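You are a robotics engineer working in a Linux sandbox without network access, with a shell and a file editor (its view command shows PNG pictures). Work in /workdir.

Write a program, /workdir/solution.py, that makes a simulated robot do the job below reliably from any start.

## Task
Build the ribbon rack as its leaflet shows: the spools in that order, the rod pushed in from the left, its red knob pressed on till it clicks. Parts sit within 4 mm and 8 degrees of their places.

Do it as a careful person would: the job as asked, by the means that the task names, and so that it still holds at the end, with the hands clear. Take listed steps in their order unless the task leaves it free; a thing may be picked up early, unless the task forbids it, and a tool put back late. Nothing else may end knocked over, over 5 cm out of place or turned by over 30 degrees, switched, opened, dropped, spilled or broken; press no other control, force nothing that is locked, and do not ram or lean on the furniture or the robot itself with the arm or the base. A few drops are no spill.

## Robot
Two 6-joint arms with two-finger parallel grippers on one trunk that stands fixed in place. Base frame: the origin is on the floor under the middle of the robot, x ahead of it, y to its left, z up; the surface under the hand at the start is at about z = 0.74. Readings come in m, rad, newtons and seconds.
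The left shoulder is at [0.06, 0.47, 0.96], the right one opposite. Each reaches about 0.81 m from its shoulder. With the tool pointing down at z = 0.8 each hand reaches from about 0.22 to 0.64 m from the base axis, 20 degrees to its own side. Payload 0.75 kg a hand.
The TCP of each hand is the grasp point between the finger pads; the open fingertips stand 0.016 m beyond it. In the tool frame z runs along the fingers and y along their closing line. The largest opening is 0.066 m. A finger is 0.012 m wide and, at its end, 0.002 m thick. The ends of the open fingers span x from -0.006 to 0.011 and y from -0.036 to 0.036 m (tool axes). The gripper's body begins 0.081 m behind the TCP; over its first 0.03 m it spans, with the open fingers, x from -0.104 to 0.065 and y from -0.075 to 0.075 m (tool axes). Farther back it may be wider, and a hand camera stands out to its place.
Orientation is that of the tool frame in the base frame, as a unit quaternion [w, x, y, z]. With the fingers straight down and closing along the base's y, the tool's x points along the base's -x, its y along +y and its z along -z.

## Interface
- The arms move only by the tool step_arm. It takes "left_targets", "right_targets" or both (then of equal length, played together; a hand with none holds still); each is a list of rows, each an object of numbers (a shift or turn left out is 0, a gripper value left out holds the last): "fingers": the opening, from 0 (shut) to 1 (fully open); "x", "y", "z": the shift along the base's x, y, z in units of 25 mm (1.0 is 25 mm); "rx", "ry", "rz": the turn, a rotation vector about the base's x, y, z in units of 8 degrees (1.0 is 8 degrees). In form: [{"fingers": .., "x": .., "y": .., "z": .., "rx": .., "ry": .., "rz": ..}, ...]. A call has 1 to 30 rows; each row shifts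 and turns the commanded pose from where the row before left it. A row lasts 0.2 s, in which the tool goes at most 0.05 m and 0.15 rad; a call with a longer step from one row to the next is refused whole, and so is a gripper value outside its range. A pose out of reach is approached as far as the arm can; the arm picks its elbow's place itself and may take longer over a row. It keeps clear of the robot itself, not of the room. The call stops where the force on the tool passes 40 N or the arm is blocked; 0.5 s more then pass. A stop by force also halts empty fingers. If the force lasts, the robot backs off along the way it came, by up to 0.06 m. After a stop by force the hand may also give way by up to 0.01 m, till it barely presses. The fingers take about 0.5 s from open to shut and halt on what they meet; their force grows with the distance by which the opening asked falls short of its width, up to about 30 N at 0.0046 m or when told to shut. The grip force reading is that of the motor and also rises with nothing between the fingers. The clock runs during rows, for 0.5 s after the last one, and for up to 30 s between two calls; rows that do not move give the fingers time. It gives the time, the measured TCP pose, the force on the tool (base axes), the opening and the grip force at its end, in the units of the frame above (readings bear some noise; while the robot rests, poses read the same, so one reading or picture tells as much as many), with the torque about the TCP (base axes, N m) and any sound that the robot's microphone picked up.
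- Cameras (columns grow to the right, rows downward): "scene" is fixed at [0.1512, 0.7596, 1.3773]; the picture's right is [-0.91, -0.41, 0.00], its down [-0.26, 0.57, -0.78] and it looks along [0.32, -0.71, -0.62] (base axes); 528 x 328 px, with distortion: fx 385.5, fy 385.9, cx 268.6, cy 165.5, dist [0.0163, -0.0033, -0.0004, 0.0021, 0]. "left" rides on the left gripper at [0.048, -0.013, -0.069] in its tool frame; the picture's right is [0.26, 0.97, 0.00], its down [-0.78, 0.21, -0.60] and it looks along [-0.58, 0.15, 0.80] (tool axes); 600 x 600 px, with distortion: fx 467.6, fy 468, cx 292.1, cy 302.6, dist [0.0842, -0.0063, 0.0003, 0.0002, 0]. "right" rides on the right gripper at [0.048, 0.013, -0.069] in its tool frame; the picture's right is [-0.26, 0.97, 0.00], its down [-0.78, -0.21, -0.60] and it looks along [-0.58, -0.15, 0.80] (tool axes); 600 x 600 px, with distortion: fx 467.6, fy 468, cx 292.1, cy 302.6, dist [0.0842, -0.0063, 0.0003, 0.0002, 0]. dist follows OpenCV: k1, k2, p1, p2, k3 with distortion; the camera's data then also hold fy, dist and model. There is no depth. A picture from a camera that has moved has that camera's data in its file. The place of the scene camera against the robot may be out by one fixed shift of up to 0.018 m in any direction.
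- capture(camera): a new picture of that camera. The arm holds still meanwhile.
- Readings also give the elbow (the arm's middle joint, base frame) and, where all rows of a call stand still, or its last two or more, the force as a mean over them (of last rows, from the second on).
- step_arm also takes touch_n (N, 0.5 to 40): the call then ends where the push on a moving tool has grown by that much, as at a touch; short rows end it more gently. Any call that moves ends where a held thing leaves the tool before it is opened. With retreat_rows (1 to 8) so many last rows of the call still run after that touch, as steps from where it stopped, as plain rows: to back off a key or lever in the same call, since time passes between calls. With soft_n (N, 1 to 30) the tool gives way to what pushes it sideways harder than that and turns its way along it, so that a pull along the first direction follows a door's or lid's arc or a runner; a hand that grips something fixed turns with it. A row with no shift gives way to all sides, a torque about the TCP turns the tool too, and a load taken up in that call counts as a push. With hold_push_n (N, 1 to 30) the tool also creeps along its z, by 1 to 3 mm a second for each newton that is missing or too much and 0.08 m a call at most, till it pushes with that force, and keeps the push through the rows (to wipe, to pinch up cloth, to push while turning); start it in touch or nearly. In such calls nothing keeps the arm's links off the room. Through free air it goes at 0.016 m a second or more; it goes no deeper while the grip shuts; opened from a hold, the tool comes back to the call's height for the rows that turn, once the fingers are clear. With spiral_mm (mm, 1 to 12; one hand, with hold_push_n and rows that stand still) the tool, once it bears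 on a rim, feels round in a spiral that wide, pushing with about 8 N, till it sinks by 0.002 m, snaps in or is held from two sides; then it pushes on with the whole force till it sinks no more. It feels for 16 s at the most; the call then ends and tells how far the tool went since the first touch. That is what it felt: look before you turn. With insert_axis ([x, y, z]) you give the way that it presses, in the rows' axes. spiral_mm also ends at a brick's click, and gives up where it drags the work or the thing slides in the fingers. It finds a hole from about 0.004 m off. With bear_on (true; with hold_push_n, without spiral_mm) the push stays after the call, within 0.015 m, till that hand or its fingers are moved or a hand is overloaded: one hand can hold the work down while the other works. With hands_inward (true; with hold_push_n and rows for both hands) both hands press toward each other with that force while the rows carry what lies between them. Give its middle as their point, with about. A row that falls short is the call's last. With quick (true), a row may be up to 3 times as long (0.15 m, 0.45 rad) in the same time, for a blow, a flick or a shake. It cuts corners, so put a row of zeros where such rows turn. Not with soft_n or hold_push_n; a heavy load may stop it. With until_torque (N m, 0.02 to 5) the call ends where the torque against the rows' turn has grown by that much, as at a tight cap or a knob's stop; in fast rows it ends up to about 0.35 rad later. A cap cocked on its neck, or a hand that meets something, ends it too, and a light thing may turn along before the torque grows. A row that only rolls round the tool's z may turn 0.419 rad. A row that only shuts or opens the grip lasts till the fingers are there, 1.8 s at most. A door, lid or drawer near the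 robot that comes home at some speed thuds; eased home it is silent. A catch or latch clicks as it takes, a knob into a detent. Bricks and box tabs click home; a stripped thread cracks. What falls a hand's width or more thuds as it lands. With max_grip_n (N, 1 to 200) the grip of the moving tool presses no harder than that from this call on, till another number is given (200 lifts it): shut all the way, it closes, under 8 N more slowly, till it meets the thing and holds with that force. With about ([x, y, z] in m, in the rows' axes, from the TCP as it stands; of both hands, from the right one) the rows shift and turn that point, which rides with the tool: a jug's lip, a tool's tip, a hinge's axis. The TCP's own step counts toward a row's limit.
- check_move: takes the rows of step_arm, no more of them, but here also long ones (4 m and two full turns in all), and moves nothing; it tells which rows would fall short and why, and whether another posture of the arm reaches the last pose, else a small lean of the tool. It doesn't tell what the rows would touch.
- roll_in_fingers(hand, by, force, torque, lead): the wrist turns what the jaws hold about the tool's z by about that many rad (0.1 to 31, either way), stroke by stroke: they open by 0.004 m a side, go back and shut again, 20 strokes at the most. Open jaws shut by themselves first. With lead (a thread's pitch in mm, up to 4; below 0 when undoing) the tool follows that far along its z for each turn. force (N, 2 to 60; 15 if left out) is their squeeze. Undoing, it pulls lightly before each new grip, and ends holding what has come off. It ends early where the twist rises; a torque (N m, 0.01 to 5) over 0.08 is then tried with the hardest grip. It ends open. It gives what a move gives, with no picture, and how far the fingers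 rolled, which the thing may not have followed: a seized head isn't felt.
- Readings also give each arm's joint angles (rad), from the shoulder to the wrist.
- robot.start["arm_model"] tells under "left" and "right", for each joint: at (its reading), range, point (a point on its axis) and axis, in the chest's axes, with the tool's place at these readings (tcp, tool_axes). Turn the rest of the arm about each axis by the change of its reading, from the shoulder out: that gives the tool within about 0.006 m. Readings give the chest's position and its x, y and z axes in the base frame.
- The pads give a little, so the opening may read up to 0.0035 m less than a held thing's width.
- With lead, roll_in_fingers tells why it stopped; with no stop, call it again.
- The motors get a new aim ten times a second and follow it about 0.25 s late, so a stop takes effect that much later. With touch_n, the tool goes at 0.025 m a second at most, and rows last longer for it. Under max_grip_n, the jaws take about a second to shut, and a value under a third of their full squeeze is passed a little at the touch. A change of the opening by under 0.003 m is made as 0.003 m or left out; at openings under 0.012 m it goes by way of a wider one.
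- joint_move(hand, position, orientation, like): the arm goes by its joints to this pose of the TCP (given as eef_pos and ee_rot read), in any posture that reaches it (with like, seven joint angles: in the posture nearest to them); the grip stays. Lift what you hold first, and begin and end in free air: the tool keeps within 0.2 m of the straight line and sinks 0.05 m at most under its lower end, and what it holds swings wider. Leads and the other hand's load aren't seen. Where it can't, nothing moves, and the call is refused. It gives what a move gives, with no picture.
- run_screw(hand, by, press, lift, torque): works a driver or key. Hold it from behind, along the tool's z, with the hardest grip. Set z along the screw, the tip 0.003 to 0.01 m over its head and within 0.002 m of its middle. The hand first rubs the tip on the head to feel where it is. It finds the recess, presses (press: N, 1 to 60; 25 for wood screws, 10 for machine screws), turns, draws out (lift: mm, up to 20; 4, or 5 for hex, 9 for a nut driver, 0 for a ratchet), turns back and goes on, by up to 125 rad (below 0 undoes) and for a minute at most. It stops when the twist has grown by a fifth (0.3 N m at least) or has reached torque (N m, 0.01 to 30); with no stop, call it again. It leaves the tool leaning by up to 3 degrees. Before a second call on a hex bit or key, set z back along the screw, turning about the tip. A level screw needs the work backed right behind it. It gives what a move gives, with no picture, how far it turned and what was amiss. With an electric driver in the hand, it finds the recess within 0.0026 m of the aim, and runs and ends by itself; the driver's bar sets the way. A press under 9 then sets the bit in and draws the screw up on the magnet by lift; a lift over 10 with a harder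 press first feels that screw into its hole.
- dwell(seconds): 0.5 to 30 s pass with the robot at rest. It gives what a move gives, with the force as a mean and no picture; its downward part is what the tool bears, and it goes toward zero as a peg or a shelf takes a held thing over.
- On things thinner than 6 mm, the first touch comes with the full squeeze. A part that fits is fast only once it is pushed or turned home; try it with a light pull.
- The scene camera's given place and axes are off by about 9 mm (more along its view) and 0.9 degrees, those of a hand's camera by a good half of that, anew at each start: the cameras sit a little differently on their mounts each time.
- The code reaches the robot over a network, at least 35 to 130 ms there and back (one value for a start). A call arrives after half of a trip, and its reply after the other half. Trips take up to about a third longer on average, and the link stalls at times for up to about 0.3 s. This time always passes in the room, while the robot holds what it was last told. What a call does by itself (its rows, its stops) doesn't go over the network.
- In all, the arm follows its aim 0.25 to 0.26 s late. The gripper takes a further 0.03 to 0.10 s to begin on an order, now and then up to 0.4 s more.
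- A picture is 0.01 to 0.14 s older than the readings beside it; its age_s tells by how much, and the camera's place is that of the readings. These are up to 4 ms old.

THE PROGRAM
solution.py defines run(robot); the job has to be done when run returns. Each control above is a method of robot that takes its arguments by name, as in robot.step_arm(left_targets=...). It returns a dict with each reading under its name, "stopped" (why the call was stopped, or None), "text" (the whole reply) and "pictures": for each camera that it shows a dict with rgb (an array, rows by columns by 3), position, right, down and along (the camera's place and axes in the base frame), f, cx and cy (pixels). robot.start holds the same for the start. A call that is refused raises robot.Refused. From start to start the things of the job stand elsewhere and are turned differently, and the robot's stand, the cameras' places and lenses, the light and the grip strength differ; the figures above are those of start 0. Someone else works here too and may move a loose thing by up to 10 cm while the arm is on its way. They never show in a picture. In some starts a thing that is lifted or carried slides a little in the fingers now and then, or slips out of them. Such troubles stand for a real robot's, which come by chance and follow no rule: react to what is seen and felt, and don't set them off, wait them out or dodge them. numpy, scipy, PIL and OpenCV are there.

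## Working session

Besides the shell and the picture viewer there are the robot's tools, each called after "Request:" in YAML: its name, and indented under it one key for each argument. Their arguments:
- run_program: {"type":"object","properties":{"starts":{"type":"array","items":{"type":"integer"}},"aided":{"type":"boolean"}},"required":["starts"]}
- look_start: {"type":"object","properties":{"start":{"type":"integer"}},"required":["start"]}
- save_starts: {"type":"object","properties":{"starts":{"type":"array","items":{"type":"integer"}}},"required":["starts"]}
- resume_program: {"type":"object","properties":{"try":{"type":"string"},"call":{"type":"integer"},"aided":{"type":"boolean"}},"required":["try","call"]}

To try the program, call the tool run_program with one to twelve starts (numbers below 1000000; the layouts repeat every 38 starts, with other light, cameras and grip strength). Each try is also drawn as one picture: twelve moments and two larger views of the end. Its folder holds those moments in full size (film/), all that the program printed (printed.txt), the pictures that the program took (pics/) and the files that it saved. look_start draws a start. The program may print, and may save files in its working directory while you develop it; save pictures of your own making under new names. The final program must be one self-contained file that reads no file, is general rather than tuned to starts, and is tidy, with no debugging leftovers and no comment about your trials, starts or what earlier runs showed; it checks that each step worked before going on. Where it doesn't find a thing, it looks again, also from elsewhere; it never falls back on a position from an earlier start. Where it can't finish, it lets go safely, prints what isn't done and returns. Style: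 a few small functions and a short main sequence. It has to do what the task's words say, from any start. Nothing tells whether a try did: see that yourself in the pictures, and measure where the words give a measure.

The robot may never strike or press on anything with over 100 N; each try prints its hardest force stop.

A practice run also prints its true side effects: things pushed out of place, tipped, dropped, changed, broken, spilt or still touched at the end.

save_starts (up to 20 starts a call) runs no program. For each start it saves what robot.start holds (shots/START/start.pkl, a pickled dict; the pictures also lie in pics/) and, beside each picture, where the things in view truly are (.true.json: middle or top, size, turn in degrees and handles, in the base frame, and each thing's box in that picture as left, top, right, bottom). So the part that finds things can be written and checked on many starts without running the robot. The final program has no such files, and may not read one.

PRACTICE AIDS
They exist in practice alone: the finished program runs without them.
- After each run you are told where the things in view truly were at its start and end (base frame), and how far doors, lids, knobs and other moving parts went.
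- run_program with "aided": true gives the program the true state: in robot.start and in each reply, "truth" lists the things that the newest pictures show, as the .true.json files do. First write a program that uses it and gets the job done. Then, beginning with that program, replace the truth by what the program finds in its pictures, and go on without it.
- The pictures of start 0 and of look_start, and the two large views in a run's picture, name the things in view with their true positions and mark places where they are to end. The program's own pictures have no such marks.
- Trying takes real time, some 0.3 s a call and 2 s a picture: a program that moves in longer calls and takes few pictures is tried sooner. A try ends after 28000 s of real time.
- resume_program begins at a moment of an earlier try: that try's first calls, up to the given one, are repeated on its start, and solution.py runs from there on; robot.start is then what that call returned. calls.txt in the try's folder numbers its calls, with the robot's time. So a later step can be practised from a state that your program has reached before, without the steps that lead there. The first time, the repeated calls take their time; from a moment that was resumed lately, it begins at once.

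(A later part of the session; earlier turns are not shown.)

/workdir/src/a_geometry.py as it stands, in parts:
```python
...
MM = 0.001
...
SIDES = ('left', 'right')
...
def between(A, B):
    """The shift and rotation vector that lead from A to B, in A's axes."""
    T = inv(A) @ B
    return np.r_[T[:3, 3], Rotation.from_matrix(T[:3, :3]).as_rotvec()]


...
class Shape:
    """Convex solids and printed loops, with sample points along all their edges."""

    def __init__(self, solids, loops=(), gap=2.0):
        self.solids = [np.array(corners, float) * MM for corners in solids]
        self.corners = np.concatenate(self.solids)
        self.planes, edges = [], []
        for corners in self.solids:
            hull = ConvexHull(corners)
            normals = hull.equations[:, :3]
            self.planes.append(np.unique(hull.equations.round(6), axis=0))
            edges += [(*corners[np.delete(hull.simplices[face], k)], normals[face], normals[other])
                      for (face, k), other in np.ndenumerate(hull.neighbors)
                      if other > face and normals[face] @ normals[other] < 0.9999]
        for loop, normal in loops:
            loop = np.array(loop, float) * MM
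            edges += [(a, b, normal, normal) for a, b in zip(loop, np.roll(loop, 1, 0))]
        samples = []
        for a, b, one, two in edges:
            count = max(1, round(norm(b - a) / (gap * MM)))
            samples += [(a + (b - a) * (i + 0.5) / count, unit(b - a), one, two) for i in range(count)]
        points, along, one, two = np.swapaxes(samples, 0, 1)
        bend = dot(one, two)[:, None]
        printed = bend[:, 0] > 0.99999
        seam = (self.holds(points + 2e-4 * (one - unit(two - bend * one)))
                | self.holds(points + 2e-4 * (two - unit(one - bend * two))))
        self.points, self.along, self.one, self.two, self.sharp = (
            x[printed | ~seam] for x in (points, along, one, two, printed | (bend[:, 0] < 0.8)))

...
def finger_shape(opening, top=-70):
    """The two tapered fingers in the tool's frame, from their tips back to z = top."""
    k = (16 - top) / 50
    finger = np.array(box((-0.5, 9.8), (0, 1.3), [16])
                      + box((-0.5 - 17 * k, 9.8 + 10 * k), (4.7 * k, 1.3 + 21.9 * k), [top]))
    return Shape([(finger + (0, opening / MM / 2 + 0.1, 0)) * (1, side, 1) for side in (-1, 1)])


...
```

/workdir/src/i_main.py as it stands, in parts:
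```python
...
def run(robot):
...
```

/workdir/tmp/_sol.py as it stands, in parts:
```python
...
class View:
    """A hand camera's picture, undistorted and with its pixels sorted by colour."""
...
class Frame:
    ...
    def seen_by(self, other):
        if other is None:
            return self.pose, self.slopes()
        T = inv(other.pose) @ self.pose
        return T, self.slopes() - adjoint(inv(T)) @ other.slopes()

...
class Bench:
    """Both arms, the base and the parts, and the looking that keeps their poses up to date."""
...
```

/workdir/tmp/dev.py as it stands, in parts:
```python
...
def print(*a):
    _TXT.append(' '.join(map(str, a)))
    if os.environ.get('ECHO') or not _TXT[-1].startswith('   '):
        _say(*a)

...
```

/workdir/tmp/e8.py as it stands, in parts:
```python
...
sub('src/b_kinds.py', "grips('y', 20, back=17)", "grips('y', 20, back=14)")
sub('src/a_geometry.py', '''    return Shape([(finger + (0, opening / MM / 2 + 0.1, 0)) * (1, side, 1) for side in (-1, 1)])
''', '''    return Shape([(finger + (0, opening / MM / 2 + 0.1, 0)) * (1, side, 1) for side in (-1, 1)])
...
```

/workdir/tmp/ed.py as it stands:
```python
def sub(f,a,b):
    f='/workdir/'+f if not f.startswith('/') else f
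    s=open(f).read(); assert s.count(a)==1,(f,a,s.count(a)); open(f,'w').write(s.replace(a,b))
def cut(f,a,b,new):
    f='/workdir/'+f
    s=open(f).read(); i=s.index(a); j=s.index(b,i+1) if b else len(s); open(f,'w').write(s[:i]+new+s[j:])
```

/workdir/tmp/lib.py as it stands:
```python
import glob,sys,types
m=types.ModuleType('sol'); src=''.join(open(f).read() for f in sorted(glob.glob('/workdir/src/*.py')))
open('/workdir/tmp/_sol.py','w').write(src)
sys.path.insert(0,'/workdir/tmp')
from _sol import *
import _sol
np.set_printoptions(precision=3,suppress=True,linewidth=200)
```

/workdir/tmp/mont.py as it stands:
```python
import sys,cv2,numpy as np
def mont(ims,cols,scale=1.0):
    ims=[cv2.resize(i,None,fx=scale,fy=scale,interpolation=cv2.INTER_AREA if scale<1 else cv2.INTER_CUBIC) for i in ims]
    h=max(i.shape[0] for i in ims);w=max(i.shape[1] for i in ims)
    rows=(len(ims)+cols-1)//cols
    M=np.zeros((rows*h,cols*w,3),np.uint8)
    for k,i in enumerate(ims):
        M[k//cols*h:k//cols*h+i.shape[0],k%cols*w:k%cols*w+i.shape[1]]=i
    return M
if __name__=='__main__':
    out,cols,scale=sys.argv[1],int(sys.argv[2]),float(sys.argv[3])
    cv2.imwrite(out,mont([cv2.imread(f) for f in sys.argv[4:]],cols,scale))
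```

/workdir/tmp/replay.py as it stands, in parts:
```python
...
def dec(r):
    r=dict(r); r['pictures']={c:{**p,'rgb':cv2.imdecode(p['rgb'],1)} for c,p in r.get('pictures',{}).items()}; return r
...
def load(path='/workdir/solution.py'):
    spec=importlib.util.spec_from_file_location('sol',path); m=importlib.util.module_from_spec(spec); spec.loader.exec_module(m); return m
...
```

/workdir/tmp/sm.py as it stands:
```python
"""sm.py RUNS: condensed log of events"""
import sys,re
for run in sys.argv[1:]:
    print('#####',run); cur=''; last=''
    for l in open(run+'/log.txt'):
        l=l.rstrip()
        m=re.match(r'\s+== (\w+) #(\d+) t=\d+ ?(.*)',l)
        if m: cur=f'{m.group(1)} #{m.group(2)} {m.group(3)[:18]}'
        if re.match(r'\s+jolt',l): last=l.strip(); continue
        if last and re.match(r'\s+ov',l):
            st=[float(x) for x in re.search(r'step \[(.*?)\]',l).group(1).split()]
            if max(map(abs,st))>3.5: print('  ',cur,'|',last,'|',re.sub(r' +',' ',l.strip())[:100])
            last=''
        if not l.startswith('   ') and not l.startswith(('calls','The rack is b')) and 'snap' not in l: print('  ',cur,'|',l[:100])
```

```bash
cd /workdir; awk '/== verify #658/{f=1} f{print} /locate #671/{if(f) exit}' runs/026_start1036/log.txt | cut -c1-200;  awk '/== put #548/{f=1} f{print} /locate #571/{if(f) exit}' runs/026_start1057/log.txt | grep -vE "end plate|measuring|pink|yellow" | cut -c1-200
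```

```text
   == verify #658 t=939 
   ov130 #659 l base             ok m 0.99 d 0.99 sh 0.33 su 0 step [-0.2 -0.2  0.3 -0.  -0.  -0.2] at [494.7  -8.9 761.9] yaw 89.2 ERR [ 1.7 -3.9 -0.1] (yaw -90.0 tilt 0)
   ov130 #659 l left end plate   ok m 1.00 d 0.99 sh 0.54 su 0 step [-0.1  0.1 -0.1 -0.4 -0.1 -0.1] at [489.3  75.7 778.8] yaw 89.4 ERR [ 2.3 -4.3 -0.2] (yaw -90.0 tilt 0)
   lies left end plate [-0.1 -0.3  0.  -0.3 -0.2  0.2]
   ov130 #659 l right end plate  ok m 0.87 d 0.92 sh 0.43 su 0 step [ 0.1 -0.2 -0.4 -0.6  0.   0.2] at [487.  -94.5 778.7] yaw 89.0 ERR [ 1.  -4.5 -0.3] (yaw -90.0 tilt 0)
   lies right end plate [-0.1 -0.5 -0.3 -1.1 -0.  -0.2]
   ov130 #659 l measuring bar    ok m 0.79 d 0.99 sh 0.83 su 0 step [-0.7 -0.1  0.1 -0.3  0.2  0. ] at [454.4  -9.3 775.8] yaw 89.3 ERR [ 1.4 -4.3 -0.2] (yaw -90.0 tilt 0)
   lies measuring bar [-0.3 -0.9 -0.4  0.2 -1.4  0.1]
   ov130 #659 l pink spool       ok m 0.84 d 0.89 sh 0.64 su 1 step [ 0.2 -0.1  0.5 -1.5 -0.   0.1] at [507.1  45.5 792.5] yaw 88.7 ERR [ 2.1 -3.5  1.5] (yaw 0.0 tilt 90)
   lies pink spool [-0.4  0.6  1.7 -2.6  0.  -0.5]
   ov130 #659 l yellow spool     ok m 0.86 d 0.96 sh 0.66 su 0 step [ 0.   0.5 -0.1 -0.  -0.  -0.1] at [506.6   8.9 791.2] yaw 89.1 ERR [ 1.6 -4.1  0.2] (yaw 0.0 tilt 90)
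   lies yellow spool [-0.4 -0.   0.4 -0.1 -0.  -0.1]
   ov130 #659 l teal spool       ok m 0.76 d 0.96 sh 0.66 su 1 step [-0.1 -0.1  0.5 -1.5 -0.   0.4] at [506.1 -27.1 792.1] yaw 89.0 ERR [ 1.1 -4.1  1.1] (yaw 0.0 tilt 90)
   lies teal spool [-0.4 -0.2  1.2 -3.2  0.  -0.2]
   ov130 #659 l purple spool     ok m 0.79 d 0.95 sh 0.60 su 0 step [ 0.2  0.2  0.1 -0.7  0.   0.1] at [506.  -61.8 791.4] yaw 88.9 ERR [ 1.  -2.8  0.4] (yaw 180.0 tilt 90)
   lies purple spool [ 0.1  1.1  0.5 -0.9  0.  -0.3]
   ov130 #659 l rod              ok m 0.60 d 0.53 sh 0.29 su 1 step [ 0.4  0.6 -0.6  0.   0.   0.8] at [508.5  -5.3 790.3] yaw 90.0 ERR [ 3.5 -4.3 -0.7] (yaw 180.0 tilt 90)
   lies rod [ 0.4  0.6 -0.5  0.   0.   0.8]
   ov131 #660 r base             ok m 1.00 d 0.99 sh 0.28 su 0 step [ 0.1 -0.2 -0.6 -0.1  0.1 -0. ] at [495.   -8.5 761.9] yaw 89.2 ERR [ 2.  -3.5 -0.1] (yaw -90.0 tilt 0)
   ov131 #660 r knob             NO m 0.48 d 0.54 sh 0.91 su 1 step [ 0.4  1.2 -0.2  1.6  0.  -1.9] at [ 505.6 -110.7  791. ] yaw 89.2 ERR [ 1.6 -4.7 -0. ] (yaw 180.0 tilt 90)
   ov132 #663 r base             ok m 0.98 d 0.92 sh 0.47 su 2 step [-1.8 -0.4  0.9  0.1  0.1 -0. ] at [494.4  -9.4 761.9] yaw 89.2 ERR [ 1.4 -4.4 -0.1] (yaw -90.0 tilt 0)
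   ov133 #666 l base             ok m 0.77 d 0.97 sh 0.37 su 0 step [ 0.4  0.5 -0.1  0.  -0.1  0. ] at [494.3  -9.3 761.9] yaw 89.2 ERR [ 1.3 -4.3 -0.1] (yaw -90.0 tilt 0)
   ov134 #669 r base             ok m 0.92 d 0.91 sh 0.32 su 0 step [ 1.3 -0.5 -0.3 -0.  -0.  -0. ] at [494.6  -9.2 761.9] yaw 89.3 ERR [ 1.6 -4.2 -0.1] (yaw -90.0 tilt 0)
   ov134 #669 r knob             NO m 0.42 d 0.54 sh 0.81 su 1 step [1.1 1.4 0.6 1.1 0.  0.9] at [ 505.4 -111.3  790.9] yaw 89.3 ERR [ 1.4 -5.3 -0.1] (yaw 180.0 tilt 90)
   ov135 #671 r base             ok m 0.98 d 0.95 sh 0.47 su 1 step [-1.5  0.6  0.6  0.1  0.   0. ] at [494.2  -9.5 761.9] yaw 89.4 ERR [ 1.2 -4.5 -0.1] (yaw -90.0 tilt 0)
The knob does not sit in its place.
   == locate #671 t=974 knob
   == put #548 t=815 right purple spool tcp [536. -11. 813.] yaw 0 tilt 50 lean 0
   ov107 #551 l base             ok m 0.77 d 0.97 sh 0.53 su 0 step [ 0.4 -0.4  0.5 -0.1  0.  -0. ] at [541.4  42.8 762.3] yaw 90.2 ERR [-2.6 -2.2  0.3] (yaw -90.0 tilt 0)
   ov107 #551 l teal spool       ok m 0.93 d 0.94 sh 0.71 su 0 step [-0.1  0.2  0.2 -0.1 -0.  -0.3] at [553.1  25.2 791.5] yaw 89.7 ERR [-2.9 -2.8  0.5] (yaw 0.0 tilt 90)
   ov107 #551 l purple spool     ok m 0.93 d 0.93 sh 0.71 su 1 step [-0.   2.3  1.3  0.9  0.   0.4] at [554.1  -8.7 882.3] yaw 91.1 ERR [-4.9 -1.7  0.3] (yaw 4.0 tilt 92)
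   ov108 #552 r purple spool     ok m 0.93 d 0.91 sh 0.93 su 1 step [-0.   0.  -0.1  0.6 -0.  -0.2] at [555.1  -8.3 882.2] yaw 91.3 ERR [-2.9 -2.3  0.2] (yaw 4.0 tilt 92)
   ov109 #554 l base             ok m 0.76 d 0.96 sh 0.51 su 0 step [-0.2  0.3 -0.2 -0.   0.   0. ] at [541.2  43.  762.3] yaw 90.1 ERR [-2.8 -2.   0.3] (yaw -90.0 tilt 0)
   ov109 #554 l teal spool       ok m 0.95 d 0.94 sh 0.71 su 0 step [-0.1  0.1 -0.  -0.1  0.  -0.1] at [552.8  25.4 791.5] yaw 89.6 ERR [-3.2 -2.6  0.5] (yaw 0.0 tilt 90)
   ov109 #554 l purple spool     ok m 0.92 d 0.95 sh 0.49 su 0 step [ 0.1  0.3  0.4  0.1 -0.   0.1] at [552.2 -12.5 820.3] yaw 89.9 ERR [-4.8 -1.5  1.3] (yaw 0.0 tilt 90)
   ov110 #555 r base             NO m 0.79 d 0.90 sh 0.09 su 1 step [-1.1  1.8  0.7  0.1 -0.1  0.1] at [541.2  43.  762.3] yaw 90.1 ERR [-2.8 -2.   0.3] (yaw -90.0 tilt 0)
   ov110 #555 r teal spool       ok m 0.73 d 0.90 sh 0.43 su 0 step [-0.3  0.5  0.3  0.2 -0.   0.4] at [553.1  26.  791.6] yaw 90.1 ERR [-2.9 -2.   0.6] (yaw 0.0 tilt 90)
   ov110 #555 r purple spool     ok m 0.88 d 0.85 sh 0.93 su 0 step [-0.2 -0.  -0.   0.1 -0.  -0. ] at [553.9 -13.6 819.8] yaw 89.9 ERR [-3.1 -2.6  0.8] (yaw 0.0 tilt 90)
   feed [-0.1 -2.8 30.7]
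   feed [ 1.4  3.2 32.5]
   feed [ 1.   3.2 30.6]
   feed [-0.2  1.9 29.3]
   feed [-1.1  1.1 27.1]
   feed [-0.7  0.8 27.2]
   feed [ 0.2  0.4 27.4]
   feed [ 0.9 -0.  25.9]
!! 564 step_arm stopped in row 1 (right hand): the held thing left the tool; the commanded pose is now the measured one ['stopped in row 1 (right hand): the held thing left the tool; the commanded pos
Trouble: the right arm stopped: stopped in row 1 (right hand): the held thing left the tool; the commanded pose is now the measured one
   == recover #564 t=837 
   == verify #570 t=845 
   ov111 #571 l base             ok m 0.73 d 0.93 sh 0.51 su 0 step [-0.4 -0.7 -0.1  0.   0.  -0.3] at [541.2  42.5 762.3] yaw 90.1 ERR [-2.8 -2.5  0.3] (yaw -90.0 tilt 0)
   ov111 #571 l teal spool       ok m 0.96 d 0.94 sh 0.72 su 0 step [-0.3  0.1  0.1 -0.1 -0.  -0.1] at [552.4  25.2 791.7] yaw 89.8 ERR [-3.6 -2.8  0.7] (yaw 0.0 tilt 90)
   lies teal spool [-0.9  0.7  0.5 -0.5 -0.  -0.3]
   == locate #571 t=845 purple spool
```

```bash
cd /workdir; python3 - <<'E'
import cv2,sys
sys.path.insert(0,'tmp')
from mont import mont
ims=[cv2.imread(f'runs/026_start{r}/ov_{i:03d}.jpg') for r,i in [(1036,131),(1036,132),(1036,134),(1060,150),(1060,151),(1060,152)]]
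cv2.imwrite('tmp/a.png',mont(ims,3,1.0))
E
cat tmp/cl.py; python3 tmp/cl.py runs/026_start1036 "[660,669]"
```

```text
from lib import *
import pickle
from mont import mont
PAL=np.array([(150,200,220),(40,130,230),(20,50,110),(255,255,255),(0,0,0),(230,180,120),(130,130,0),(160,40,110),(200,150,255),(0,220,255),(0,0,220)],np.uint8)
def pair(p):
    v=View(p); return [v.rgb[::-1,::-1,::-1],PAL[v.classes][::-1,::-1]]
if __name__=='__main__':
    import sys
    from replay import dec
    ims=[]
    if sys.argv[1]=='shots':
        for s,h in eval(sys.argv[2]): ims+=pair(pickle.load(open(f'/workdir/shots/{s}/start.pkl','rb'))['pictures'][h])
    else:
        L=pickle.load(open(sys.argv[1]+'/log.pkl','rb'))
        for i in eval(sys.argv[2]): ims+=pair(list(dec(L[i][2])['pictures'].values())[0])
    cv2.imwrite('/workdir/tmp/b.png',mont(ims,4,float(sys.argv[3]) if len(sys.argv)>3 else 0.65))
```

View /workdir/tmp/a.png

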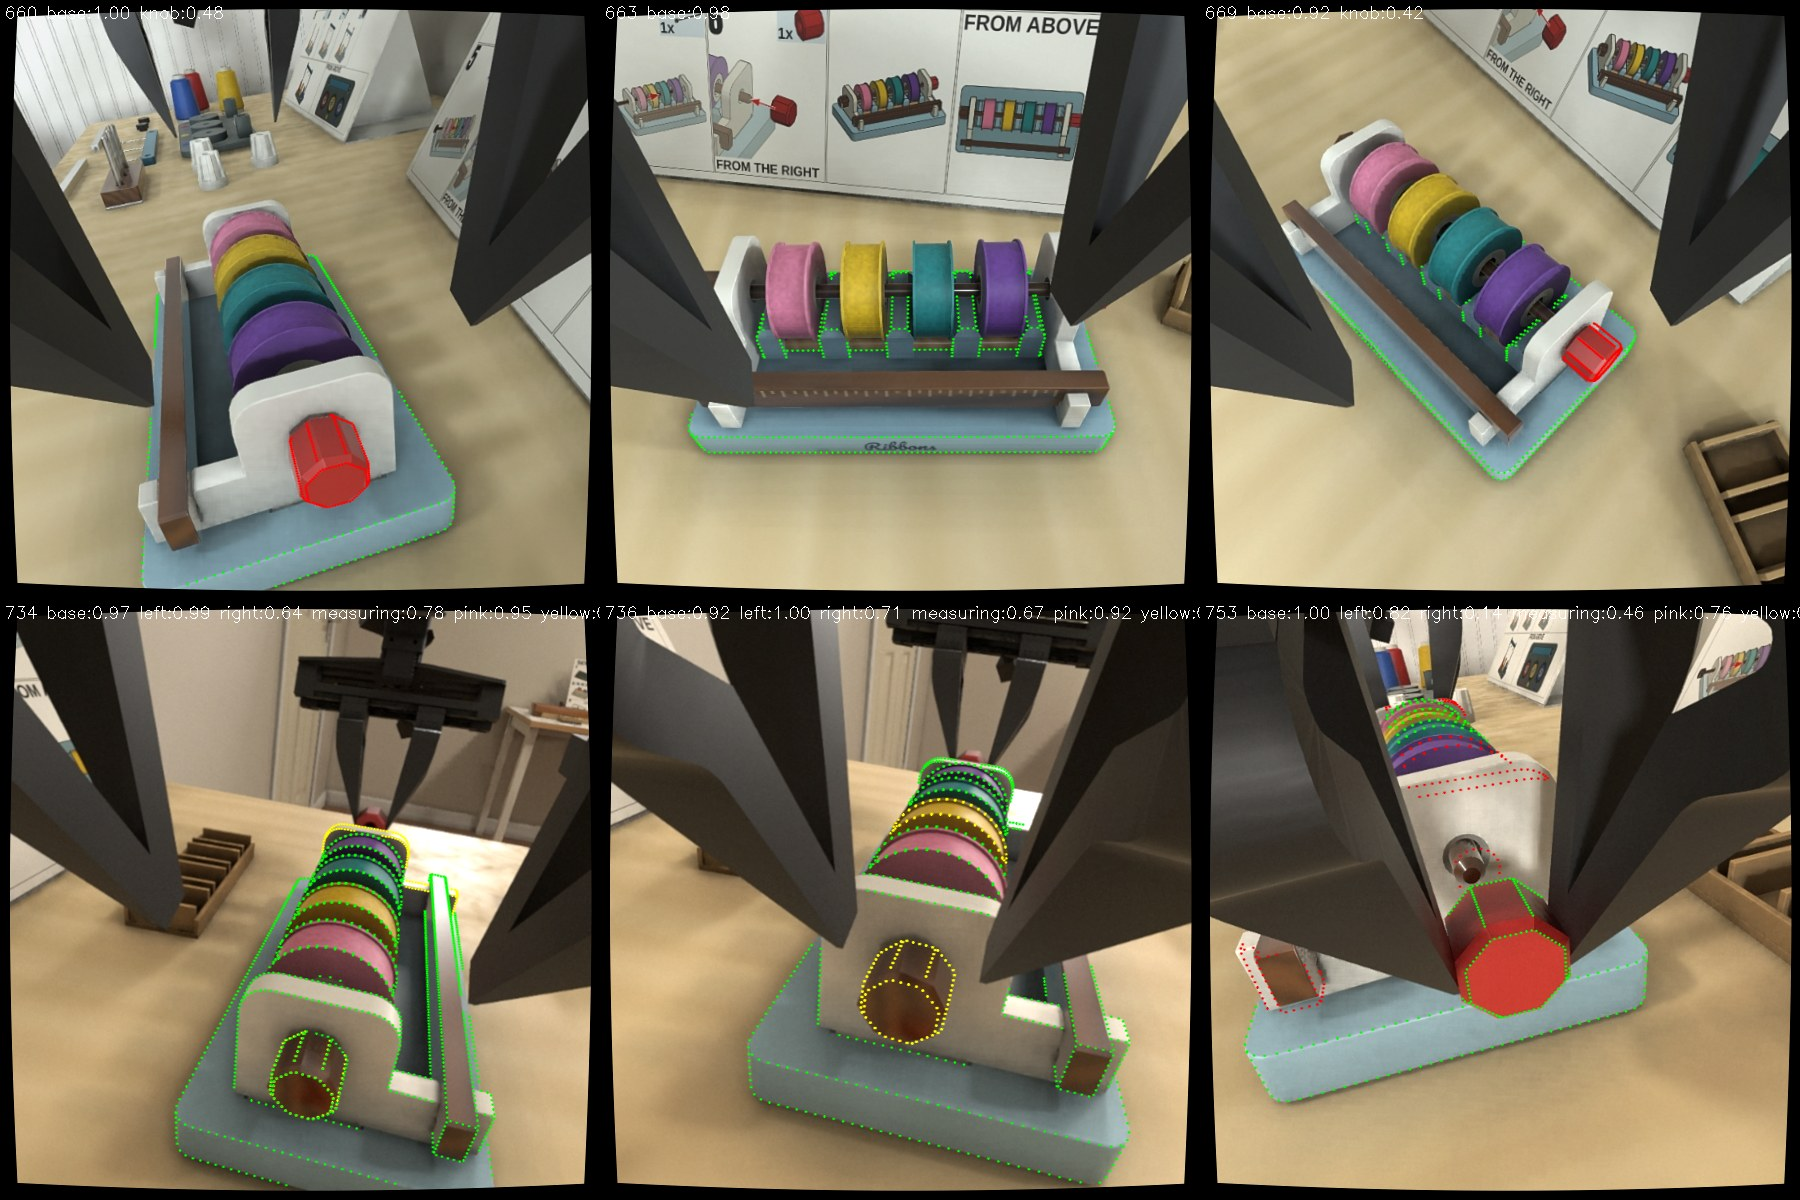

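```bash
cd /workdir; awk '/== grasp #229/{f=1} f{print} /== recover/{if(f) exit}' runs/026_start1057/log.txt | cut -c1-190 | grep -vE "end plate|measuring"; echo; awk '/== put #163/{f=1} f{print} /== verify/{if(f) exit}' runs/026_start1060/log.txt | grep -vE "left end" | sed -E 's/ +/ /g; s/at \[[^]]*\] //' | cut -c1-170 | awk '/feed/{printf "%s", substr($0,6); next} {print}'
```

```text
   == grasp #229 t=396 right pink spool w 0.02 tcp [ 545. -220.  797.] yaw 31 tilt 10 lean 0
   ov52 #231 r pink spool       ok m 0.98 d 1.00 sh 0.87 su 0 step [-0.6 -0.9 -0.4 -0.1  0.   0.2] at [ 544.6 -220.6  770.7] yaw 121.1 ERR [-5.4 -5.6 -0.3] (yaw -148.0 tilt 90)
   ov53 #233 r pink spool       ok m 1.00 d 1.00 sh 0.86 su 0 step [-0.3  0.4 -0.2 -0.   0.   0.1] at [ 544.2 -220.4  770.6] yaw 121.2 ERR [-5.8 -5.4 -0.4] (yaw -148.0 tilt 90)
   feed [-3.8 -4.  36.8]
   feed [-7.1 -2.9 33.3]
   feed [-8.6 -3.3 29.5]
   feed [-6.6 -2.4 27.4]
   feed [-4.9 -1.6 25.4]
   feed [-4.5 -1.8 22.3]
   feed [-3.6 -1.4 19.9]
   feed [-3.1 -1.  16.8]
   feed [-1.5 -0.9 13.8]
   feed [-0.  -0.4 12.8]
   feed [ 0.3 -0.8 12.5]
   feed [ 0.4 -1.  12. ]
   feed [-0.5 -1.4 10.2]
   feed [-0.  -1.2  9.8]
   feed [ 0.2 -1.3  9.2]
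   feed [-0.3 -1.4  8.2]
   feed [-1.1 -1.8  2.1]
Trouble: the fingers did not get round the pink spool
   == recover #250 t=419 

 == put #163 t=318 left right end plate tcp [433. 5. 799.] yaw 179 tilt -10 lean -0
 ov32 #166 r base ok m 0.99 d 0.84 sh 0.83 su 0 step [-0.2 -1.4 -0.4 -0.1 -0. -0.1] yaw 88.5 ERR [ 0.3 -5.1 -0. ] (yaw -91.0 tilt 0)
 ov32 #166 r right end plate ok m 0.97 d 0.83 sh 0.74 su 1 step [-0.5 1. 0.8 -0.2 -0.4 0.1] yaw 88.3 ERR [-0.4 -5.8 -1. ] (yaw -91.0 tilt 1)
 ov33 #167 l base ok m 0.94 d 0.89 sh 0.47 su 2 step [1.7 1.7 1.2 0.1 0. 0.2] yaw 88.5 ERR [ 1. -5.8 -0. ] (yaw -91.0 tilt 0)
 ov33 #167 l right end plate ok m 0.94 d 0.88 sh 0.74 su 2 step [ 0.9 -0.2 -0.1 0.3 0.5 -0. ] yaw 88.2 ERR [-0.4 -5.6 -0.5] (yaw -91.0 tilt 1)
 ov34 #169 r base ok m 0.99 d 0.88 sh 0.69 su 0 step [ 0. -0.5 -0.1 0. -0. -0.1] yaw 88.3 ERR [ 1.2 -6.7 -0. ] (yaw -91.0 tilt 0)
 ov34 #169 r right end plate ok m 0.99 d 0.87 sh 0.73 su 0 step [-0.3 -0. 0.2 0. -0. -0.1] yaw 88.6 ERR [-0.1 -6.9 0.3] (yaw -90.0 tilt 0)
 ov35 #170 l right end plate ok m 0.94 d 0.89 sh 0.74 su 1 step [ 0.4 -0.1 -0.1 0. 0.3 0. ] yaw 88.5 ERR [-0.2 -5.6 -0.3] (yaw -90.0 tilt 0)
 [-1.4 1. 33.6] [ 2.9 -1.5 34.2] [ 0.2 0.5 30.4] [ 0.8 -0.6 30.1] [ 0.8 -0.6 29.8] [ 1. -0.9 29.5] [ 0.8 -0.7 28.9] [-1.1 1.8 24.4] [-2.1 2.5 18.9] [-0.8 1.7 17.3] [-0.3 0.9 16.9] [ 0.2 0.3 15.2] [ 0.1 -0.3 14.5] [ 0.7 -1.2 14.7] [ 0.8 -1.4 14.5] ov36 #186 r base ok m 0.97 d 0.87 sh 0.55 su 3 step [-0.4 -1.1 0. 0.1 -0. 0.7] yaw 88.9 ERR [ 2. -6.9 -0. ] (yaw -90.0 tilt 0)
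 ov36 #186 r right end plate ok m 0.99 d 0.83 sh 0.58 su 0 step [-0.1 0.1 0.3 0. -0.4 0. ] yaw 88.4 ERR [ 0.2 -7.1 0.3] (yaw -90.0 tilt 1)
 ov37 #187 l right end plate ok m 0.85 d 0.84 sh 0.63 su 1 step [ 0.3 -0.1 0.1 0.2 0.2 0.1] yaw 88.4 ERR [-0.1 -6. -0.1] (yaw -90.0 tilt 1)
 down [-0.1 0.7 12.1] 12.2
on rim right end plate [-0.1 0.7 12.1]
 ov38 #189 r base ok m 0.98 d 0.84 sh 0.64 su 1 step [-0.9 0.6 0. 0. -0. -0. ] yaw 88.9 ERR [ 1.2 -7.3 -0. ] (yaw -90.0 tilt 0)
 ov38 #189 r right end plate ok m 0.99 d 0.87 sh 0.69 su 0 step [-0.1 0.2 0.7 0. -0.4 0. ] yaw 88.7 ERR [ 0.2 -7.6 0. ] (yaw -90.0 tilt 1)
 ov39 #190 l right end plate ok m 0.97 d 0.89 sh 0.62 su 1 step [ 0.2 0. -0.6 -0. 0.3 0.2] yaw 88.8 ERR [-0.9 -6.5 0. ] (yaw -90.0 tilt 1)
 [-0.9 3.7 21.9] [ 3. -1.2 26.7] [ 3. -1.5 26.7] [ 3. -1.4 30. ] ov40 #195 r base ok m 0.97 d 0.87 sh 0.67 su 0 step [-0.2 -0. -0. 0. 0. -0. ] yaw 88.8 ERR [ 1.1 -7.5 -0. ] (yaw -90.0 tilt 0)
 ov40 #195 r right end plate ok m 0.96 d 0.84 sh 0.73 su 0 step [-0.3 -0.1 -0.1 0. -0.2 -0.1] yaw 89.0 ERR [-0.2 -7.3 -0.1] (yaw -90.0 tilt 2)
 ov41 #196 l right end plate ok m 0.92 d 0.90 sh 0.72 su 1 step [ 0.1 0. -0.3 0.2 0.3 0.1] yaw 88.9 ERR [-0.7 -6. -0.5] (yaw -90.0 tilt 2)
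 down [ 1.3 0.6 29.7] 29.8
on rim right end plate [ 1.3 0.6 29.7]
 ov42 #198 r base ok m 0.98 d 0.86 sh 0.69 su 0 step [ 0. 0. 0. 0. 0. -0.] yaw 88.8 ERR [ 1.2 -7.5 -0. ] (yaw -90.0 tilt 0)
 ov42 #198 r right end plate ok m 0.99 d 0.85 sh 0.73 su 0 step [-0. -0. 0.4 0. -0.1 -0. ] yaw 88.6 ERR [-0.9 -7.4 -0.2] (yaw -90.0 tilt 1)
 ov43 #199 l right end plate ok m 0.96 d 0.91 sh 0.72 su 0 step [ 0.1 -0. -0.2 0. 0.1 0. ] yaw 88.4 ERR [-1.2 -5.9 0. ] (yaw -90.0 tilt 1)
 [-0.2 1.4 35.1] [ 0.5 -1.9 39.6] [ 1.7 -0.2 39.6] [ 0.5 0.3 35.6] [ 1.3 -0.3 35.2] [ 0.8 -0.2 34.1] [ 0.6 -0.1 32.3] [ 0.4 -0.1 30.3] [-0.2 0.5 28.6] [-0.7 0.3 28.2] [-0.1 -1. 27.9] [ 0.2 -1.7 26.3] [-0.8 -0.8 24.5] [-0.4 -1.2 23.7] [-1.3 -0.5 21.6] [-0.8 0.5 21.6] [ 0.7 0.5 20.6] [ 0.3 0.9 19.8] [ 0.1 1.2 19.7] [-0.3 1.7 17.6] [-1. 1. 17.4] [ 1. -1. 17.6] ov44 #222 r base ok m 0.97 d 0.87 sh 0.56 su 0 step [-0.1 0.1 0. 0. 0. 0. ] yaw 88.9 ERR [ 1.1 -7.4 -0. ] (yaw -90.0 tilt 0)
 ov44 #222 r right end plate ok m 0.99 d 0.87 sh 0.61 su 1 step [-1. 0.3 0.4 0. -0.2 -0.1] yaw 89.0 ERR [-0.3 -7.6 0.1] (yaw -90.0 tilt 1)
 ov45 #223 l right end plate ok m 0.99 d 0.88 sh 0.60 su 2 step [ 0.8 -0.1 -0.5 -0. 0.2 -0.1] yaw 88.9 ERR [-1. -5.2 -0.9] (yaw -90.0 tilt 1)
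 down [ 0. 2.2 14.2] 14.2
on rim right end plate [ 0. 2.2 14.2]
 ov46 #225 r base ok m 0.98 d 0.86 sh 0.67 su 0 step [-0.1 -0.1 -0. 0. 0. -0. ] yaw 88.8 ERR [ 1. -7.6 -0. ] (yaw -90.0 tilt 0)
 ov46 #225 r right end plate ok m 0.98 d 0.88 sh 0.74 su 0 step [ 0.4 -0.2 0. -0. -0.3 -0.1] yaw 88.9 ERR [ 0.4 -7.2 0. ] (yaw -90.0 tilt 1)
 ov47 #226 l right end plate ok m 0.92 d 0.90 sh 0.70 su 1 step [-0.3 -0. -0.2 0.1 0.3 -0. ] yaw 88.8 ERR [-1.2 -6.1 -0.8] (yaw -90.0 tilt 1)
 [ 0.8 0.4 36.3] [ 1. -2.7 37.1] [ 0.2 -2.2 35.8] [-0.4 -1.7 35.8] [ 1.1 1.5 34.9] [ 1.9 2.4 33.6] [ 1.6 2.7 32. ] [-0.8 0.5 30.6] [-1.2 0.9 26.5] [-0.1 -0.5 24. ] [ 0.8 -2.1 24.1] [-1.3 0.4 17.7] [-2. 1.6 17.8] [-0.6 -0.5 18.1] [-0.3 -1. 17.6] [-0.9 0.3 15.3] [ 0.5 -0.8 11.9] [ 0.5 -1.1 8.4] [ 0.7 -1.1 2.9] [ 0.8 -1.2 2.6] [ 1. -1.3 2.4] ov48 #248 r base ok m 0.98 d 0.86 sh 0.43 su 4 step [ 1. -1.8 0. 0. -0. 0.2] yaw 89.0 ERR [ 2. -7.3 -0. ] (yaw -90.0 tilt 0)
 ov48 #248 r right end plate ok m 1.00 d 0.86 sh 0.42 su 0 step [ 0.1 0. 0.2 0. 0.1 -0.1] yaw 88.8 ERR [ 0.2 -7. 0.4] (yaw -90.0 tilt 1)
 ov49 #249 l base ok m 1.00 d 0.90 sh 0.27 su 3 step [ 0.2 1.5 0.2 -0. -0. 0. ] yaw 89.0 ERR [ 1.9 -6.3 -0. ] (yaw -90.0 tilt 0)
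 ov49 #249 l right end plate ok m 0.95 d 0.91 sh 0.58 su 0 step [ 0.2 -0.1 -0.2 0.1 0.2 -0. ] yaw 88.7 ERR [-0.5 -6. 0.3] (yaw -90.0 tilt 1)
 down [-0.4 0.1 0.3] 0.3
 == verify #253 t=406 
```

```bash
cd /workdir; ls runs | sed 's/_start.*//' | uniq -c | tail -8 | tr '\n' ' '; echo; grep -l "held thing left" runs/*/printed.txt; python3 tmp/sm.py runs/02[3-6]_* 2>/dev/null | grep -E "#####|jolt" | grep -v "jolt base" | awk '/#####/{h=$2; next} {print h, $0}' | sed -E 's/runs\///; s/ +/ /g; s/ at \[.*//' | cut -c1-190; cat runs/026_start1057/printed.txt | tail -5; ls runs/026_start1057 | grep -v -E "^ov_|^ck_"
```

```text
      1 018       1 019       1 020       6 021       1 022       4 024      12 025      12 026 
runs/026_start1057/printed.txt
025_start0 put #69 left left end plat | jolt left end plate | ov16 #72 r left end plate ok m 0.96 d 0.85 sh 0.88 su 5 step [ -1.6 0.4 -12.8 -0.6 8.2 0.1]
025_start0 press #686 right knob tcp [50 | jolt knob | ov139 #689 l knob ok m 0.92 d 0.75 sh 0.63 su 1 step [-0.1 -1. 0.6 4.9 -0. 0.1]
025_start15 locate #330 yellow spool | jolt purple spool | ov65 #334 r purple spool ok m 0.95 d 0.80 sh 0.72 su 0 step [-1.1 -3.7 -0.1 0.1 0. 0.2]
025_start22 verify #496 | jolt teal spool | ov116 #497 l teal spool ok m 0.84 d 0.97 sh 0.70 su 1 step [ 0.1 -0.8 1.4 -5. -0. 0.3]
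025_start25 verify #575 | jolt yellow spool | ov119 #576 l yellow spool ok m 0.76 d 0.94 sh 0.68 su 0 step [ 0.8 -0.9 0.6 -4. 0. 0.3]
025_start27 set_down #333 right teal spool t | jolt teal spool | ov69 #336 r teal spool ok m 0.81 d 0.95 sh 0.81 su 1 step [ 0.3 0.3 -3.6 0.1 -0. -0.3]
025_start27 verify #546 | jolt right end plate | ov118 #547 l right end plate ok m 0.77 d 0.84 sh 0.41 su 1 step [-0.8 -5.5 -0.7 -1.9 0. -1.9]
025_start27 verify #546 | jolt purple spool | ov118 #547 l purple spool ok m 0.78 d 0.88 sh 0.62 su 0 step [ 0.1 -0.4 0.6 -3.8 -0. -0.7]
025_start31 locate #101 right end plate | jolt knob | ov23 #104 r knob ok m 1.00 d 0.95 sh 1.00 su 2 step [-1. 7.7 0.4 0.1 -0. 1.4]
025_start31 locate #153 measuring bar | jolt knob | ov35 #159 l knob ok m 0.95 d 0.89 sh 1.00 su 1 step [-0.9 -6.6 -0.1 -0. -0. -1.1]
025_start5 set_down #522 left rod tcp [417. | jolt rod | ov99 #525 l rod ok m 0.85 d 0.74 sh 0.44 su 1 step [ 0.8 -3.4 -7.6 -3.8 -0. -0.4]
025_start8 put #310 right teal spool t | jolt teal spool | ov64 #313 l teal spool ok m 0.98 d 0.97 sh 0.86 su 4 step [ 0.1 1.2 -12. -0.1 0.1 -0.3]
026_start1028 locate #0 base | jolt yellow spool | ov7 #14 r yellow spool ok m 0.80 d 0.85 sh 0.74 su 1 step [-0.7 2.9 0.2 0.1 -0. -3.9]
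026_start1028 locate #100 right end plate | jolt pink spool | ov23 #103 l pink spool ok m 0.64 d 0.69 sh 0.52 su 1 step [-2.4 -0.1 0.1 -0.1 0. -6.2]
026_start1028 locate #100 right end plate | jolt purple spool | ov23 #103 l purple spool ok m 1.00 d 0.86 sh 0.32 su 1 step [ 1.3 2.4 0. 0. -0. -4.6]
026_start1028 locate #218 pink spool | jolt purple spool | ov44 #221 r purple spool ok m 0.96 d 0.80 sh 0.78 su 1 step [-0.7 -2.2 0.1 -0. 0. 5.5]
026_start1030 set_down #232 right pink spool t | jolt pink spool | ov50 #234 r pink spool ok m 0.96 d 0.93 sh 0.84 su 1 step [ 0.1 -0.1 -7.3 -0.1 0. -0. ]
026_start1036 locate #364 teal spool | jolt purple spool | ov72 #367 r purple spool ok m 0.96 d 0.81 sh 0.83 su 2 step [-2.2 6.7 0.9 0. 0.1 -1.4]
026_start1052 set_down #40 right left end pla | jolt left end plate | ov12 #42 r left end plate ok m 0.76 d 0.54 sh 0.54 su 5 step [ 3.2 0.7 6.5 2. -0.6 0. ]
026_start1052 grasp #686 left rod w 0.022 t | jolt knob | ov139 #707 r knob ok m 0.56 d 0.69 sh 0.83 su 5 step [ 0.9 -4.8 1.1 -5.4 0. -0.1]
026_start1052 grasp #785 left rod w 0.022 t | jolt knob | ov151 #808 r knob ok m 0.58 d 0.73 sh 0.82 su 6 step [ 0.9 -5. 1.3 -6.5 0. -0.9]
026_start1052 press #1128 right knob tcp [51 | jolt knob | ov221 #1131 l knob ok m 0.78 d 0.83 sh 0.74 su 2 step [-2.4 -1.1 -5. 5.2 0.1 0.1]
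026_start1054 set_down #175 left measuring bar | jolt measuring bar | ov36 #177 l measuring bar ok m 0.86 d 0.90 sh 0.41 su 2 step [-0.9 1.1 5.1 3.3 -0.5 -0. ]
026_start1060 locate #0 base | jolt pink spool | ov5 #9 l pink spool ok m 0.96 d 0.81 sh 0.51 su 1 step [-0.3 -1.5 0.1 -0.1 -0. -4. ]
026_start1060 put #105 left left end plat | jolt left end plate | ov21 #108 r left end plate ok m 0.99 d 0.85 sh 0.87 su 4 step [ 0.4 0.2 -13.7 0.1 3.4 0.1]
Trouble: the purple spool was not found
Trouble: the purple spool was not found
Trouble: the purple spool was not found
Not fitted: purple spool, rod, knob
calls 861 clock 1517.7 real 2059 cpu 326
calls.txt
film
film.png
log.pkl
log.txt
pics
printed.txt
solution.py
```

```bash
cd /workdir; cp -r src tmp/src_v3; cat tmp/ed.py; cd tmp; cat > e1.py <<'E'
from ed import *
sub('a_geometry.py','''    """Convex solids and printed loops, with sample points along all their edges."""

    def __init__(self, solids, loops=(), gap=2.0):''','''    """Convex solids and printed loops, with sample points along their edges, but none below z = cut."""

    def __init__(self, solids, loops=(), gap=2.0, cut=-np.inf):''')
sub('a_geometry.py','''        self.points, self.along, self.one, self.two, self.sharp = (
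            x[printed | ~seam] for x''','''        keep = (printed | ~seam) & (points[:, 2] > cut * MM)
        self.points, self.along, self.one, self.two, self.sharp = (
            x[keep] for x''')
sub('a_geometry.py','''(1, side, 1) for side in (-1, 1)])''','''(1, side, 1) for side in (-1, 1)], cut=top + 1)''')
E
python3 e1.py; cat > ff2.py <<'E'
import sys,pickle,cv2,numpy as np,glob
from multiprocessing import Pool
exec(''.join(open(f).read() for f in sorted(glob.glob('/workdir/src/*.py'))))
from replay import dec
class R: pass
def job(run):
    log=pickle.load(open(run+'/log.pkl','rb'))
    r=R(); r.start=dec(log[0][2]); out=[]
    for side in SIDES:
        b=Bench(r); arm=getattr(b,side); res=[]
        pics=[r.start['pictures'][side]]+[dec(l[2])['pictures'][side] for l in log[:25] if l[0]=='capture' and l[1]['camera']==side][:4]
        for p in pics:
            g,sl=arm.seen_by(arm.camera)
            fit,up=b.fit(arm,View(p),finger_shape(arm.opening,-34),'black',g,sl)
            res.append((fit.outline,between(g,fit.pose)[:3]*1e3))
        med=np.median([x for _,x in res],0)
        out.append(' '.join('%.2f/%.1f'%(o,norm(x-med)) for o,x in res))
    return run[-14:]+' '+' | '.join(out)
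with Pool(6) as p:
    for l in p.map(job,sorted(glob.glob('/workdir/runs/02[56]_*'))): print(l)
E
nproc; python3 ff2.py
```

```text
def sub(f,a,b):
    f='/workdir/'+f if not f.startswith('/') else f
    s=open(f).read(); assert s.count(a)==1,(f,a,s.count(a)); open(f,'w').write(s.replace(a,b))
def cut(f,a,b,new):
    f='/workdir/'+f
    s=open(f).read(); i=s.index(a); j=s.index(b,i+1) if b else len(s); open(f,'w').write(s[:i]+new+s[j:])
2
uns/025_start0 1.00/0.0 1.00/0.1 0.99/0.1 1.00/0.0 0.96/0.2 | 1.00/0.0 0.84/0.1 1.00/0.0 0.86/0.1 1.00/0.0
uns/025_start1 0.98/0.1 0.98/0.1 0.98/0.0 0.89/0.1 0.98/0.0 | 0.97/0.0 0.84/0.0 0.97/0.0 0.84/0.1 0.98/0.1
ns/025_start13 0.91/0.0 0.92/0.3 0.92/0.0 0.53/11.0 | 0.96/0.1 0.95/0.0 0.88/0.0 0.95/0.0 0.57/8.1
ns/025_start15 0.87/0.0 0.86/0.1 0.86/0.1 0.87/0.0 0.87/0.1 | 1.00/0.0 1.00/0.0 0.99/0.0 0.51/18.9 0.99/0.0
ns/025_start22 0.86/0.2 0.84/0.2 0.86/0.0 0.87/0.0 | 0.98/0.0 0.98/0.0 0.87/0.0 0.97/0.0 0.63/5.4
ns/025_start25 0.91/0.0 0.89/0.1 0.92/0.1 0.90/0.0 0.91/0.1 | 0.95/0.0 0.95/0.1 0.91/0.0 0.61/2.0 0.64/0.1
ns/025_start27 1.00/0.0 1.00/0.0 0.97/0.0 0.96/0.0 0.55/6.6 | 0.91/0.0 0.92/0.1 0.92/0.0 0.55/6.9 0.66/0.0
uns/025_start3 0.89/0.0 0.89/0.3 0.89/0.1 0.90/0.0 | 0.88/0.1 0.89/0.0 0.89/0.1 0.89/0.1 0.81/0.2
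ns/025_start31 0.88/0.0 0.89/0.1 0.88/0.2 0.88/0.0 0.88/0.0 | 0.94/0.0 0.94/0.0 0.94/0.0 0.88/0.1 0.94/0.0
uns/025_start5 0.91/0.0 0.90/0.0 0.91/0.1 0.88/0.0 0.92/0.2 | 0.89/0.0 0.90/0.0 0.88/0.0 0.42/6.6 0.83/0.2
uns/025_start8 0.91/0.1 0.91/0.1 0.91/0.0 0.91/0.0 0.91/0.1 | 0.93/0.0 0.88/0.0 0.79/0.0 0.92/0.0 0.68/0.1
uns/025_start9 1.00/0.0 1.00/0.0 0.99/0.0 1.00/0.0 1.00/0.0 | 1.00/0.0 1.00/0.0 0.99/0.0 0.94/0.0 1.00/0.0
/026_start1028 0.91/0.0 0.91/0.1 0.92/0.1 0.91/0.0 0.57/5.9 | 0.92/0.1 0.91/0.0 0.88/0.1 0.52/6.2 0.79/0.0
/026_start1030 0.88/0.1 0.90/0.1 0.89/0.1 0.90/0.1 | 0.86/0.0 0.76/0.1 0.72/0.5 0.89/0.1 0.44/9.3
/026_start1032 1.00/0.0 1.00/0.1 1.00/0.0 0.61/18.9 | 0.94/0.0 0.95/0.0 0.89/0.0 0.94/0.0 0.61/3.1
/026_start1033 0.91/0.0 0.85/0.0 0.91/0.0 0.91/0.0 | 0.93/0.0 0.94/0.0 0.80/0.0 0.79/0.1 0.92/0.1
/026_start1036 0.91/0.2 0.92/0.0 0.90/0.1 0.89/0.2 0.90/0.1 | 0.98/0.0 1.00/0.0 1.00/0.0 0.80/0.0 1.00/0.0
/026_start1038 0.89/0.0 0.88/0.2 0.91/0.2 0.89/0.0 0.89/0.2 | 0.89/0.0 0.88/0.0 0.89/0.0 0.86/0.1 0.90/0.2
/026_start1042 0.98/0.0 1.00/0.0 0.97/0.0 1.00/0.1 | 0.93/0.1 0.81/0.1 0.79/0.0 0.90/0.0 0.55/6.9
/026_start1052 1.00/0.0 1.00/0.0 1.00/0.0 0.99/0.0 0.51/13.6 | 0.76/7.7 0.93/0.0 0.93/0.1 0.81/0.0 0.93/0.1
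/026_start1054 0.92/0.0 0.91/0.0 0.92/0.1 0.91/0.0 0.90/0.1 | 0.92/0.2 0.92/0.1 0.87/0.1 0.68/0.0 0.58/7.4
/026_start1057 0.90/0.1 0.90/0.1 0.90/0.2 0.89/0.0 0.89/0.1 | 1.00/0.0 1.00/0.0 1.00/0.0 0.92/0.0 0.99/0.0
/026_start1060 0.89/0.0 0.88/0.0 0.90/0.2 0.88/0.0 0.89/0.0 | 0.92/0.0 0.91/0.1 0.91/0.0 0.45/5.0 0.92/0.1
/026_start1063 0.91/0.0 0.90/0.0 0.85/0.1 0.91/0.0 0.89/0.1 | 0.91/0.0 0.92/0.0 0.91/0.1 0.81/0.2 0.92/0.1Traceback (most recent call last):
  File "/workdir/tmp/e1.py", line 2, in <module>
    sub('a_geometry.py','''    """Convex solids and printed loops, with sample points along all their edges."""
    ~~~^^^^^^^^^^^^^^^^^^^^^^^^^^^^^^^^^^^^^^^^^^^^^^^^^^^^^^^^^^^^^^^^^^^^^^^^^^^^^^^^^^^^^^^^^^^^^^^^^^^^^^^^
    
    
        def __init__(self, solids, loops=(), gap=2.0):''','''    """Convex solids and printed loops, with sample points along their edges, but none below z = cut."""
        ^^^^^^^^^^^^^^^^^^^^^^^^^^^^^^^^^^^^^^^^^^^^^^^^^^^^^^^^^^^^^^^^^^^^^^^^^^^^^^^^^^^^^^^^^^^^^^^^^^^^^^^^^^^^^^^^^^^^^^^^^^^^^^^^^^^^^^^^^^^^^^^^^^^^^^^^^^^^^
    
    
        def __init__(self, solids, loops=(), gap=2.0, cut=-np.inf):''')
        ^^^^^^^^^^^^^^^^^^^^^^^^^^^^^^^^^^^^^^^^^^^^^^^^^^^^^^^^^^^^^^^
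  File "/workdir/tmp/ed.py", line 3, in sub
    s=open(f).read(); assert s.count(a)==1,(f,a,s.count(a)); open(f,'w').write(s.replace(a,b))
      ~~~~^^^
FileNotFoundError: [Errno 2] No such file or directory: '/workdir/a_geometry.py'
```

```bash
cd /workdir/tmp; cat > ed.py <<'E'
import os
def path(f): return f if f.startswith('/') else '/workdir/'+f if '/' in f else '/workdir/src/'+f
def sub(f,a,b):
    f=path(f)
    s=open(f).read(); assert s.count(a)==1,(f,a[:60],s.count(a)); open(f,'w').write(s.replace(a,b))
def cut(f,a,b,new):
    f=path(f)
    s=open(f).read(); i=s.index(a); j=s.index(b,i+1) if b else len(s); open(f,'w').write(s[:i]+new+s[j:])
E
python3 e1.py; sed -i 's/\[:4\]/[:3]/' ff2.py; python3 ff2.py | cut -c8-
```

```text
_start0 1.00/0.0 1.00/0.0 1.00/0.0 1.00/0.1 | 1.00/0.0 0.84/0.1 1.00/0.0 0.86/0.1
_start1 1.00/0.0 1.00/0.0 1.00/0.0 0.91/0.0 | 1.00/0.0 0.87/0.0 1.00/0.0 0.89/0.1
start13 1.00/0.0 1.00/0.0 1.00/0.0 0.62/10.6 | 1.00/0.0 0.99/0.0 0.87/0.0 1.00/0.1
start15 1.00/0.1 0.99/0.1 0.99/0.0 1.00/0.0 | 1.00/0.0 1.00/0.0 0.99/0.0 0.57/19.0
start22 1.00/0.1 0.99/0.2 0.99/0.1 1.00/0.2 | 0.99/0.0 1.00/0.0 0.90/0.0 0.99/0.0
start25 1.00/0.0 0.99/0.1 1.00/0.0 1.00/0.1 | 0.99/0.0 1.00/0.1 0.96/0.0 0.67/2.6
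start27 1.00/0.0 1.00/0.0 0.97/0.0 0.97/0.1 | 0.97/0.0 0.98/0.1 0.97/0.0 0.61/7.3
_start3 0.99/0.0 0.99/0.0 1.00/0.0 1.00/0.0 | 0.99/0.0 1.00/0.0 0.99/0.0 1.00/0.0
start31 1.00/0.0 0.99/0.0 0.99/0.0 1.00/0.0 | 1.00/0.0 1.00/0.0 1.00/0.0 0.94/0.1
_start5 1.00/0.0 1.00/0.0 1.00/0.0 1.00/0.0 | 0.99/0.1 1.00/0.0 0.99/0.0 0.49/7.1
_start8 1.00/0.0 1.00/0.0 1.00/0.1 1.00/0.0 | 1.00/0.0 0.93/0.0 0.84/0.1 0.99/0.0
_start9 1.00/0.0 1.00/0.0 0.99/0.0 1.00/0.0 | 1.00/0.0 1.00/0.0 0.99/0.0 0.94/0.0
art1028 1.00/0.0 1.00/0.1 1.00/0.0 1.00/0.1 | 0.99/0.0 0.99/0.1 0.97/0.0 0.55/8.6
art1030 0.99/0.0 1.00/0.0 1.00/0.0 1.00/0.1 | 0.99/0.0 0.87/0.0 0.83/0.1 1.00/0.0
art1032 1.00/0.0 1.00/0.1 1.00/0.0 0.73/19.4 | 1.00/0.0 1.00/0.1 0.91/0.0 1.00/0.0
art1033 1.00/0.0 0.95/0.0 1.00/0.0 1.00/0.0 | 1.00/0.0 1.00/0.1 0.87/0.0 0.86/0.0
art1036 1.00/0.0 1.00/0.0 0.97/0.2 0.97/0.0 | 0.98/0.0 1.00/0.0 1.00/0.0 0.80/0.0
art1038 0.99/0.0 0.98/0.0 1.00/0.1 1.00/0.1 | 1.00/0.0 1.00/0.0 1.00/0.0 0.97/0.1
art1042 0.98/0.0 1.00/0.0 0.97/0.0 1.00/0.1 | 1.00/0.0 0.88/0.1 0.85/0.0 0.98/0.1
art1052 1.00/0.0 1.00/0.0 1.00/0.0 0.99/0.0 | 0.77/7.6 1.00/0.0 0.99/0.0 0.87/0.0
art1054 1.00/0.0 1.00/0.0 1.00/0.1 1.00/0.0 | 1.00/0.0 1.00/0.0 0.93/0.0 0.73/0.1
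art1057 1.00/0.0 1.00/0.0 1.00/0.0 1.00/0.1 | 1.00/0.0 1.00/0.0 1.00/0.0 0.92/0.0
art1060 1.00/0.0 0.99/0.0 1.00/0.1 0.99/0.0 | 1.00/0.0 1.00/0.0 1.00/0.0 0.52/5.0
art1063 1.00/0.0 0.99/0.0 0.95/0.0 1.00/0.1 | 1.00/0.0 1.00/0.0 1.00/0.0 0.89/0.0
```

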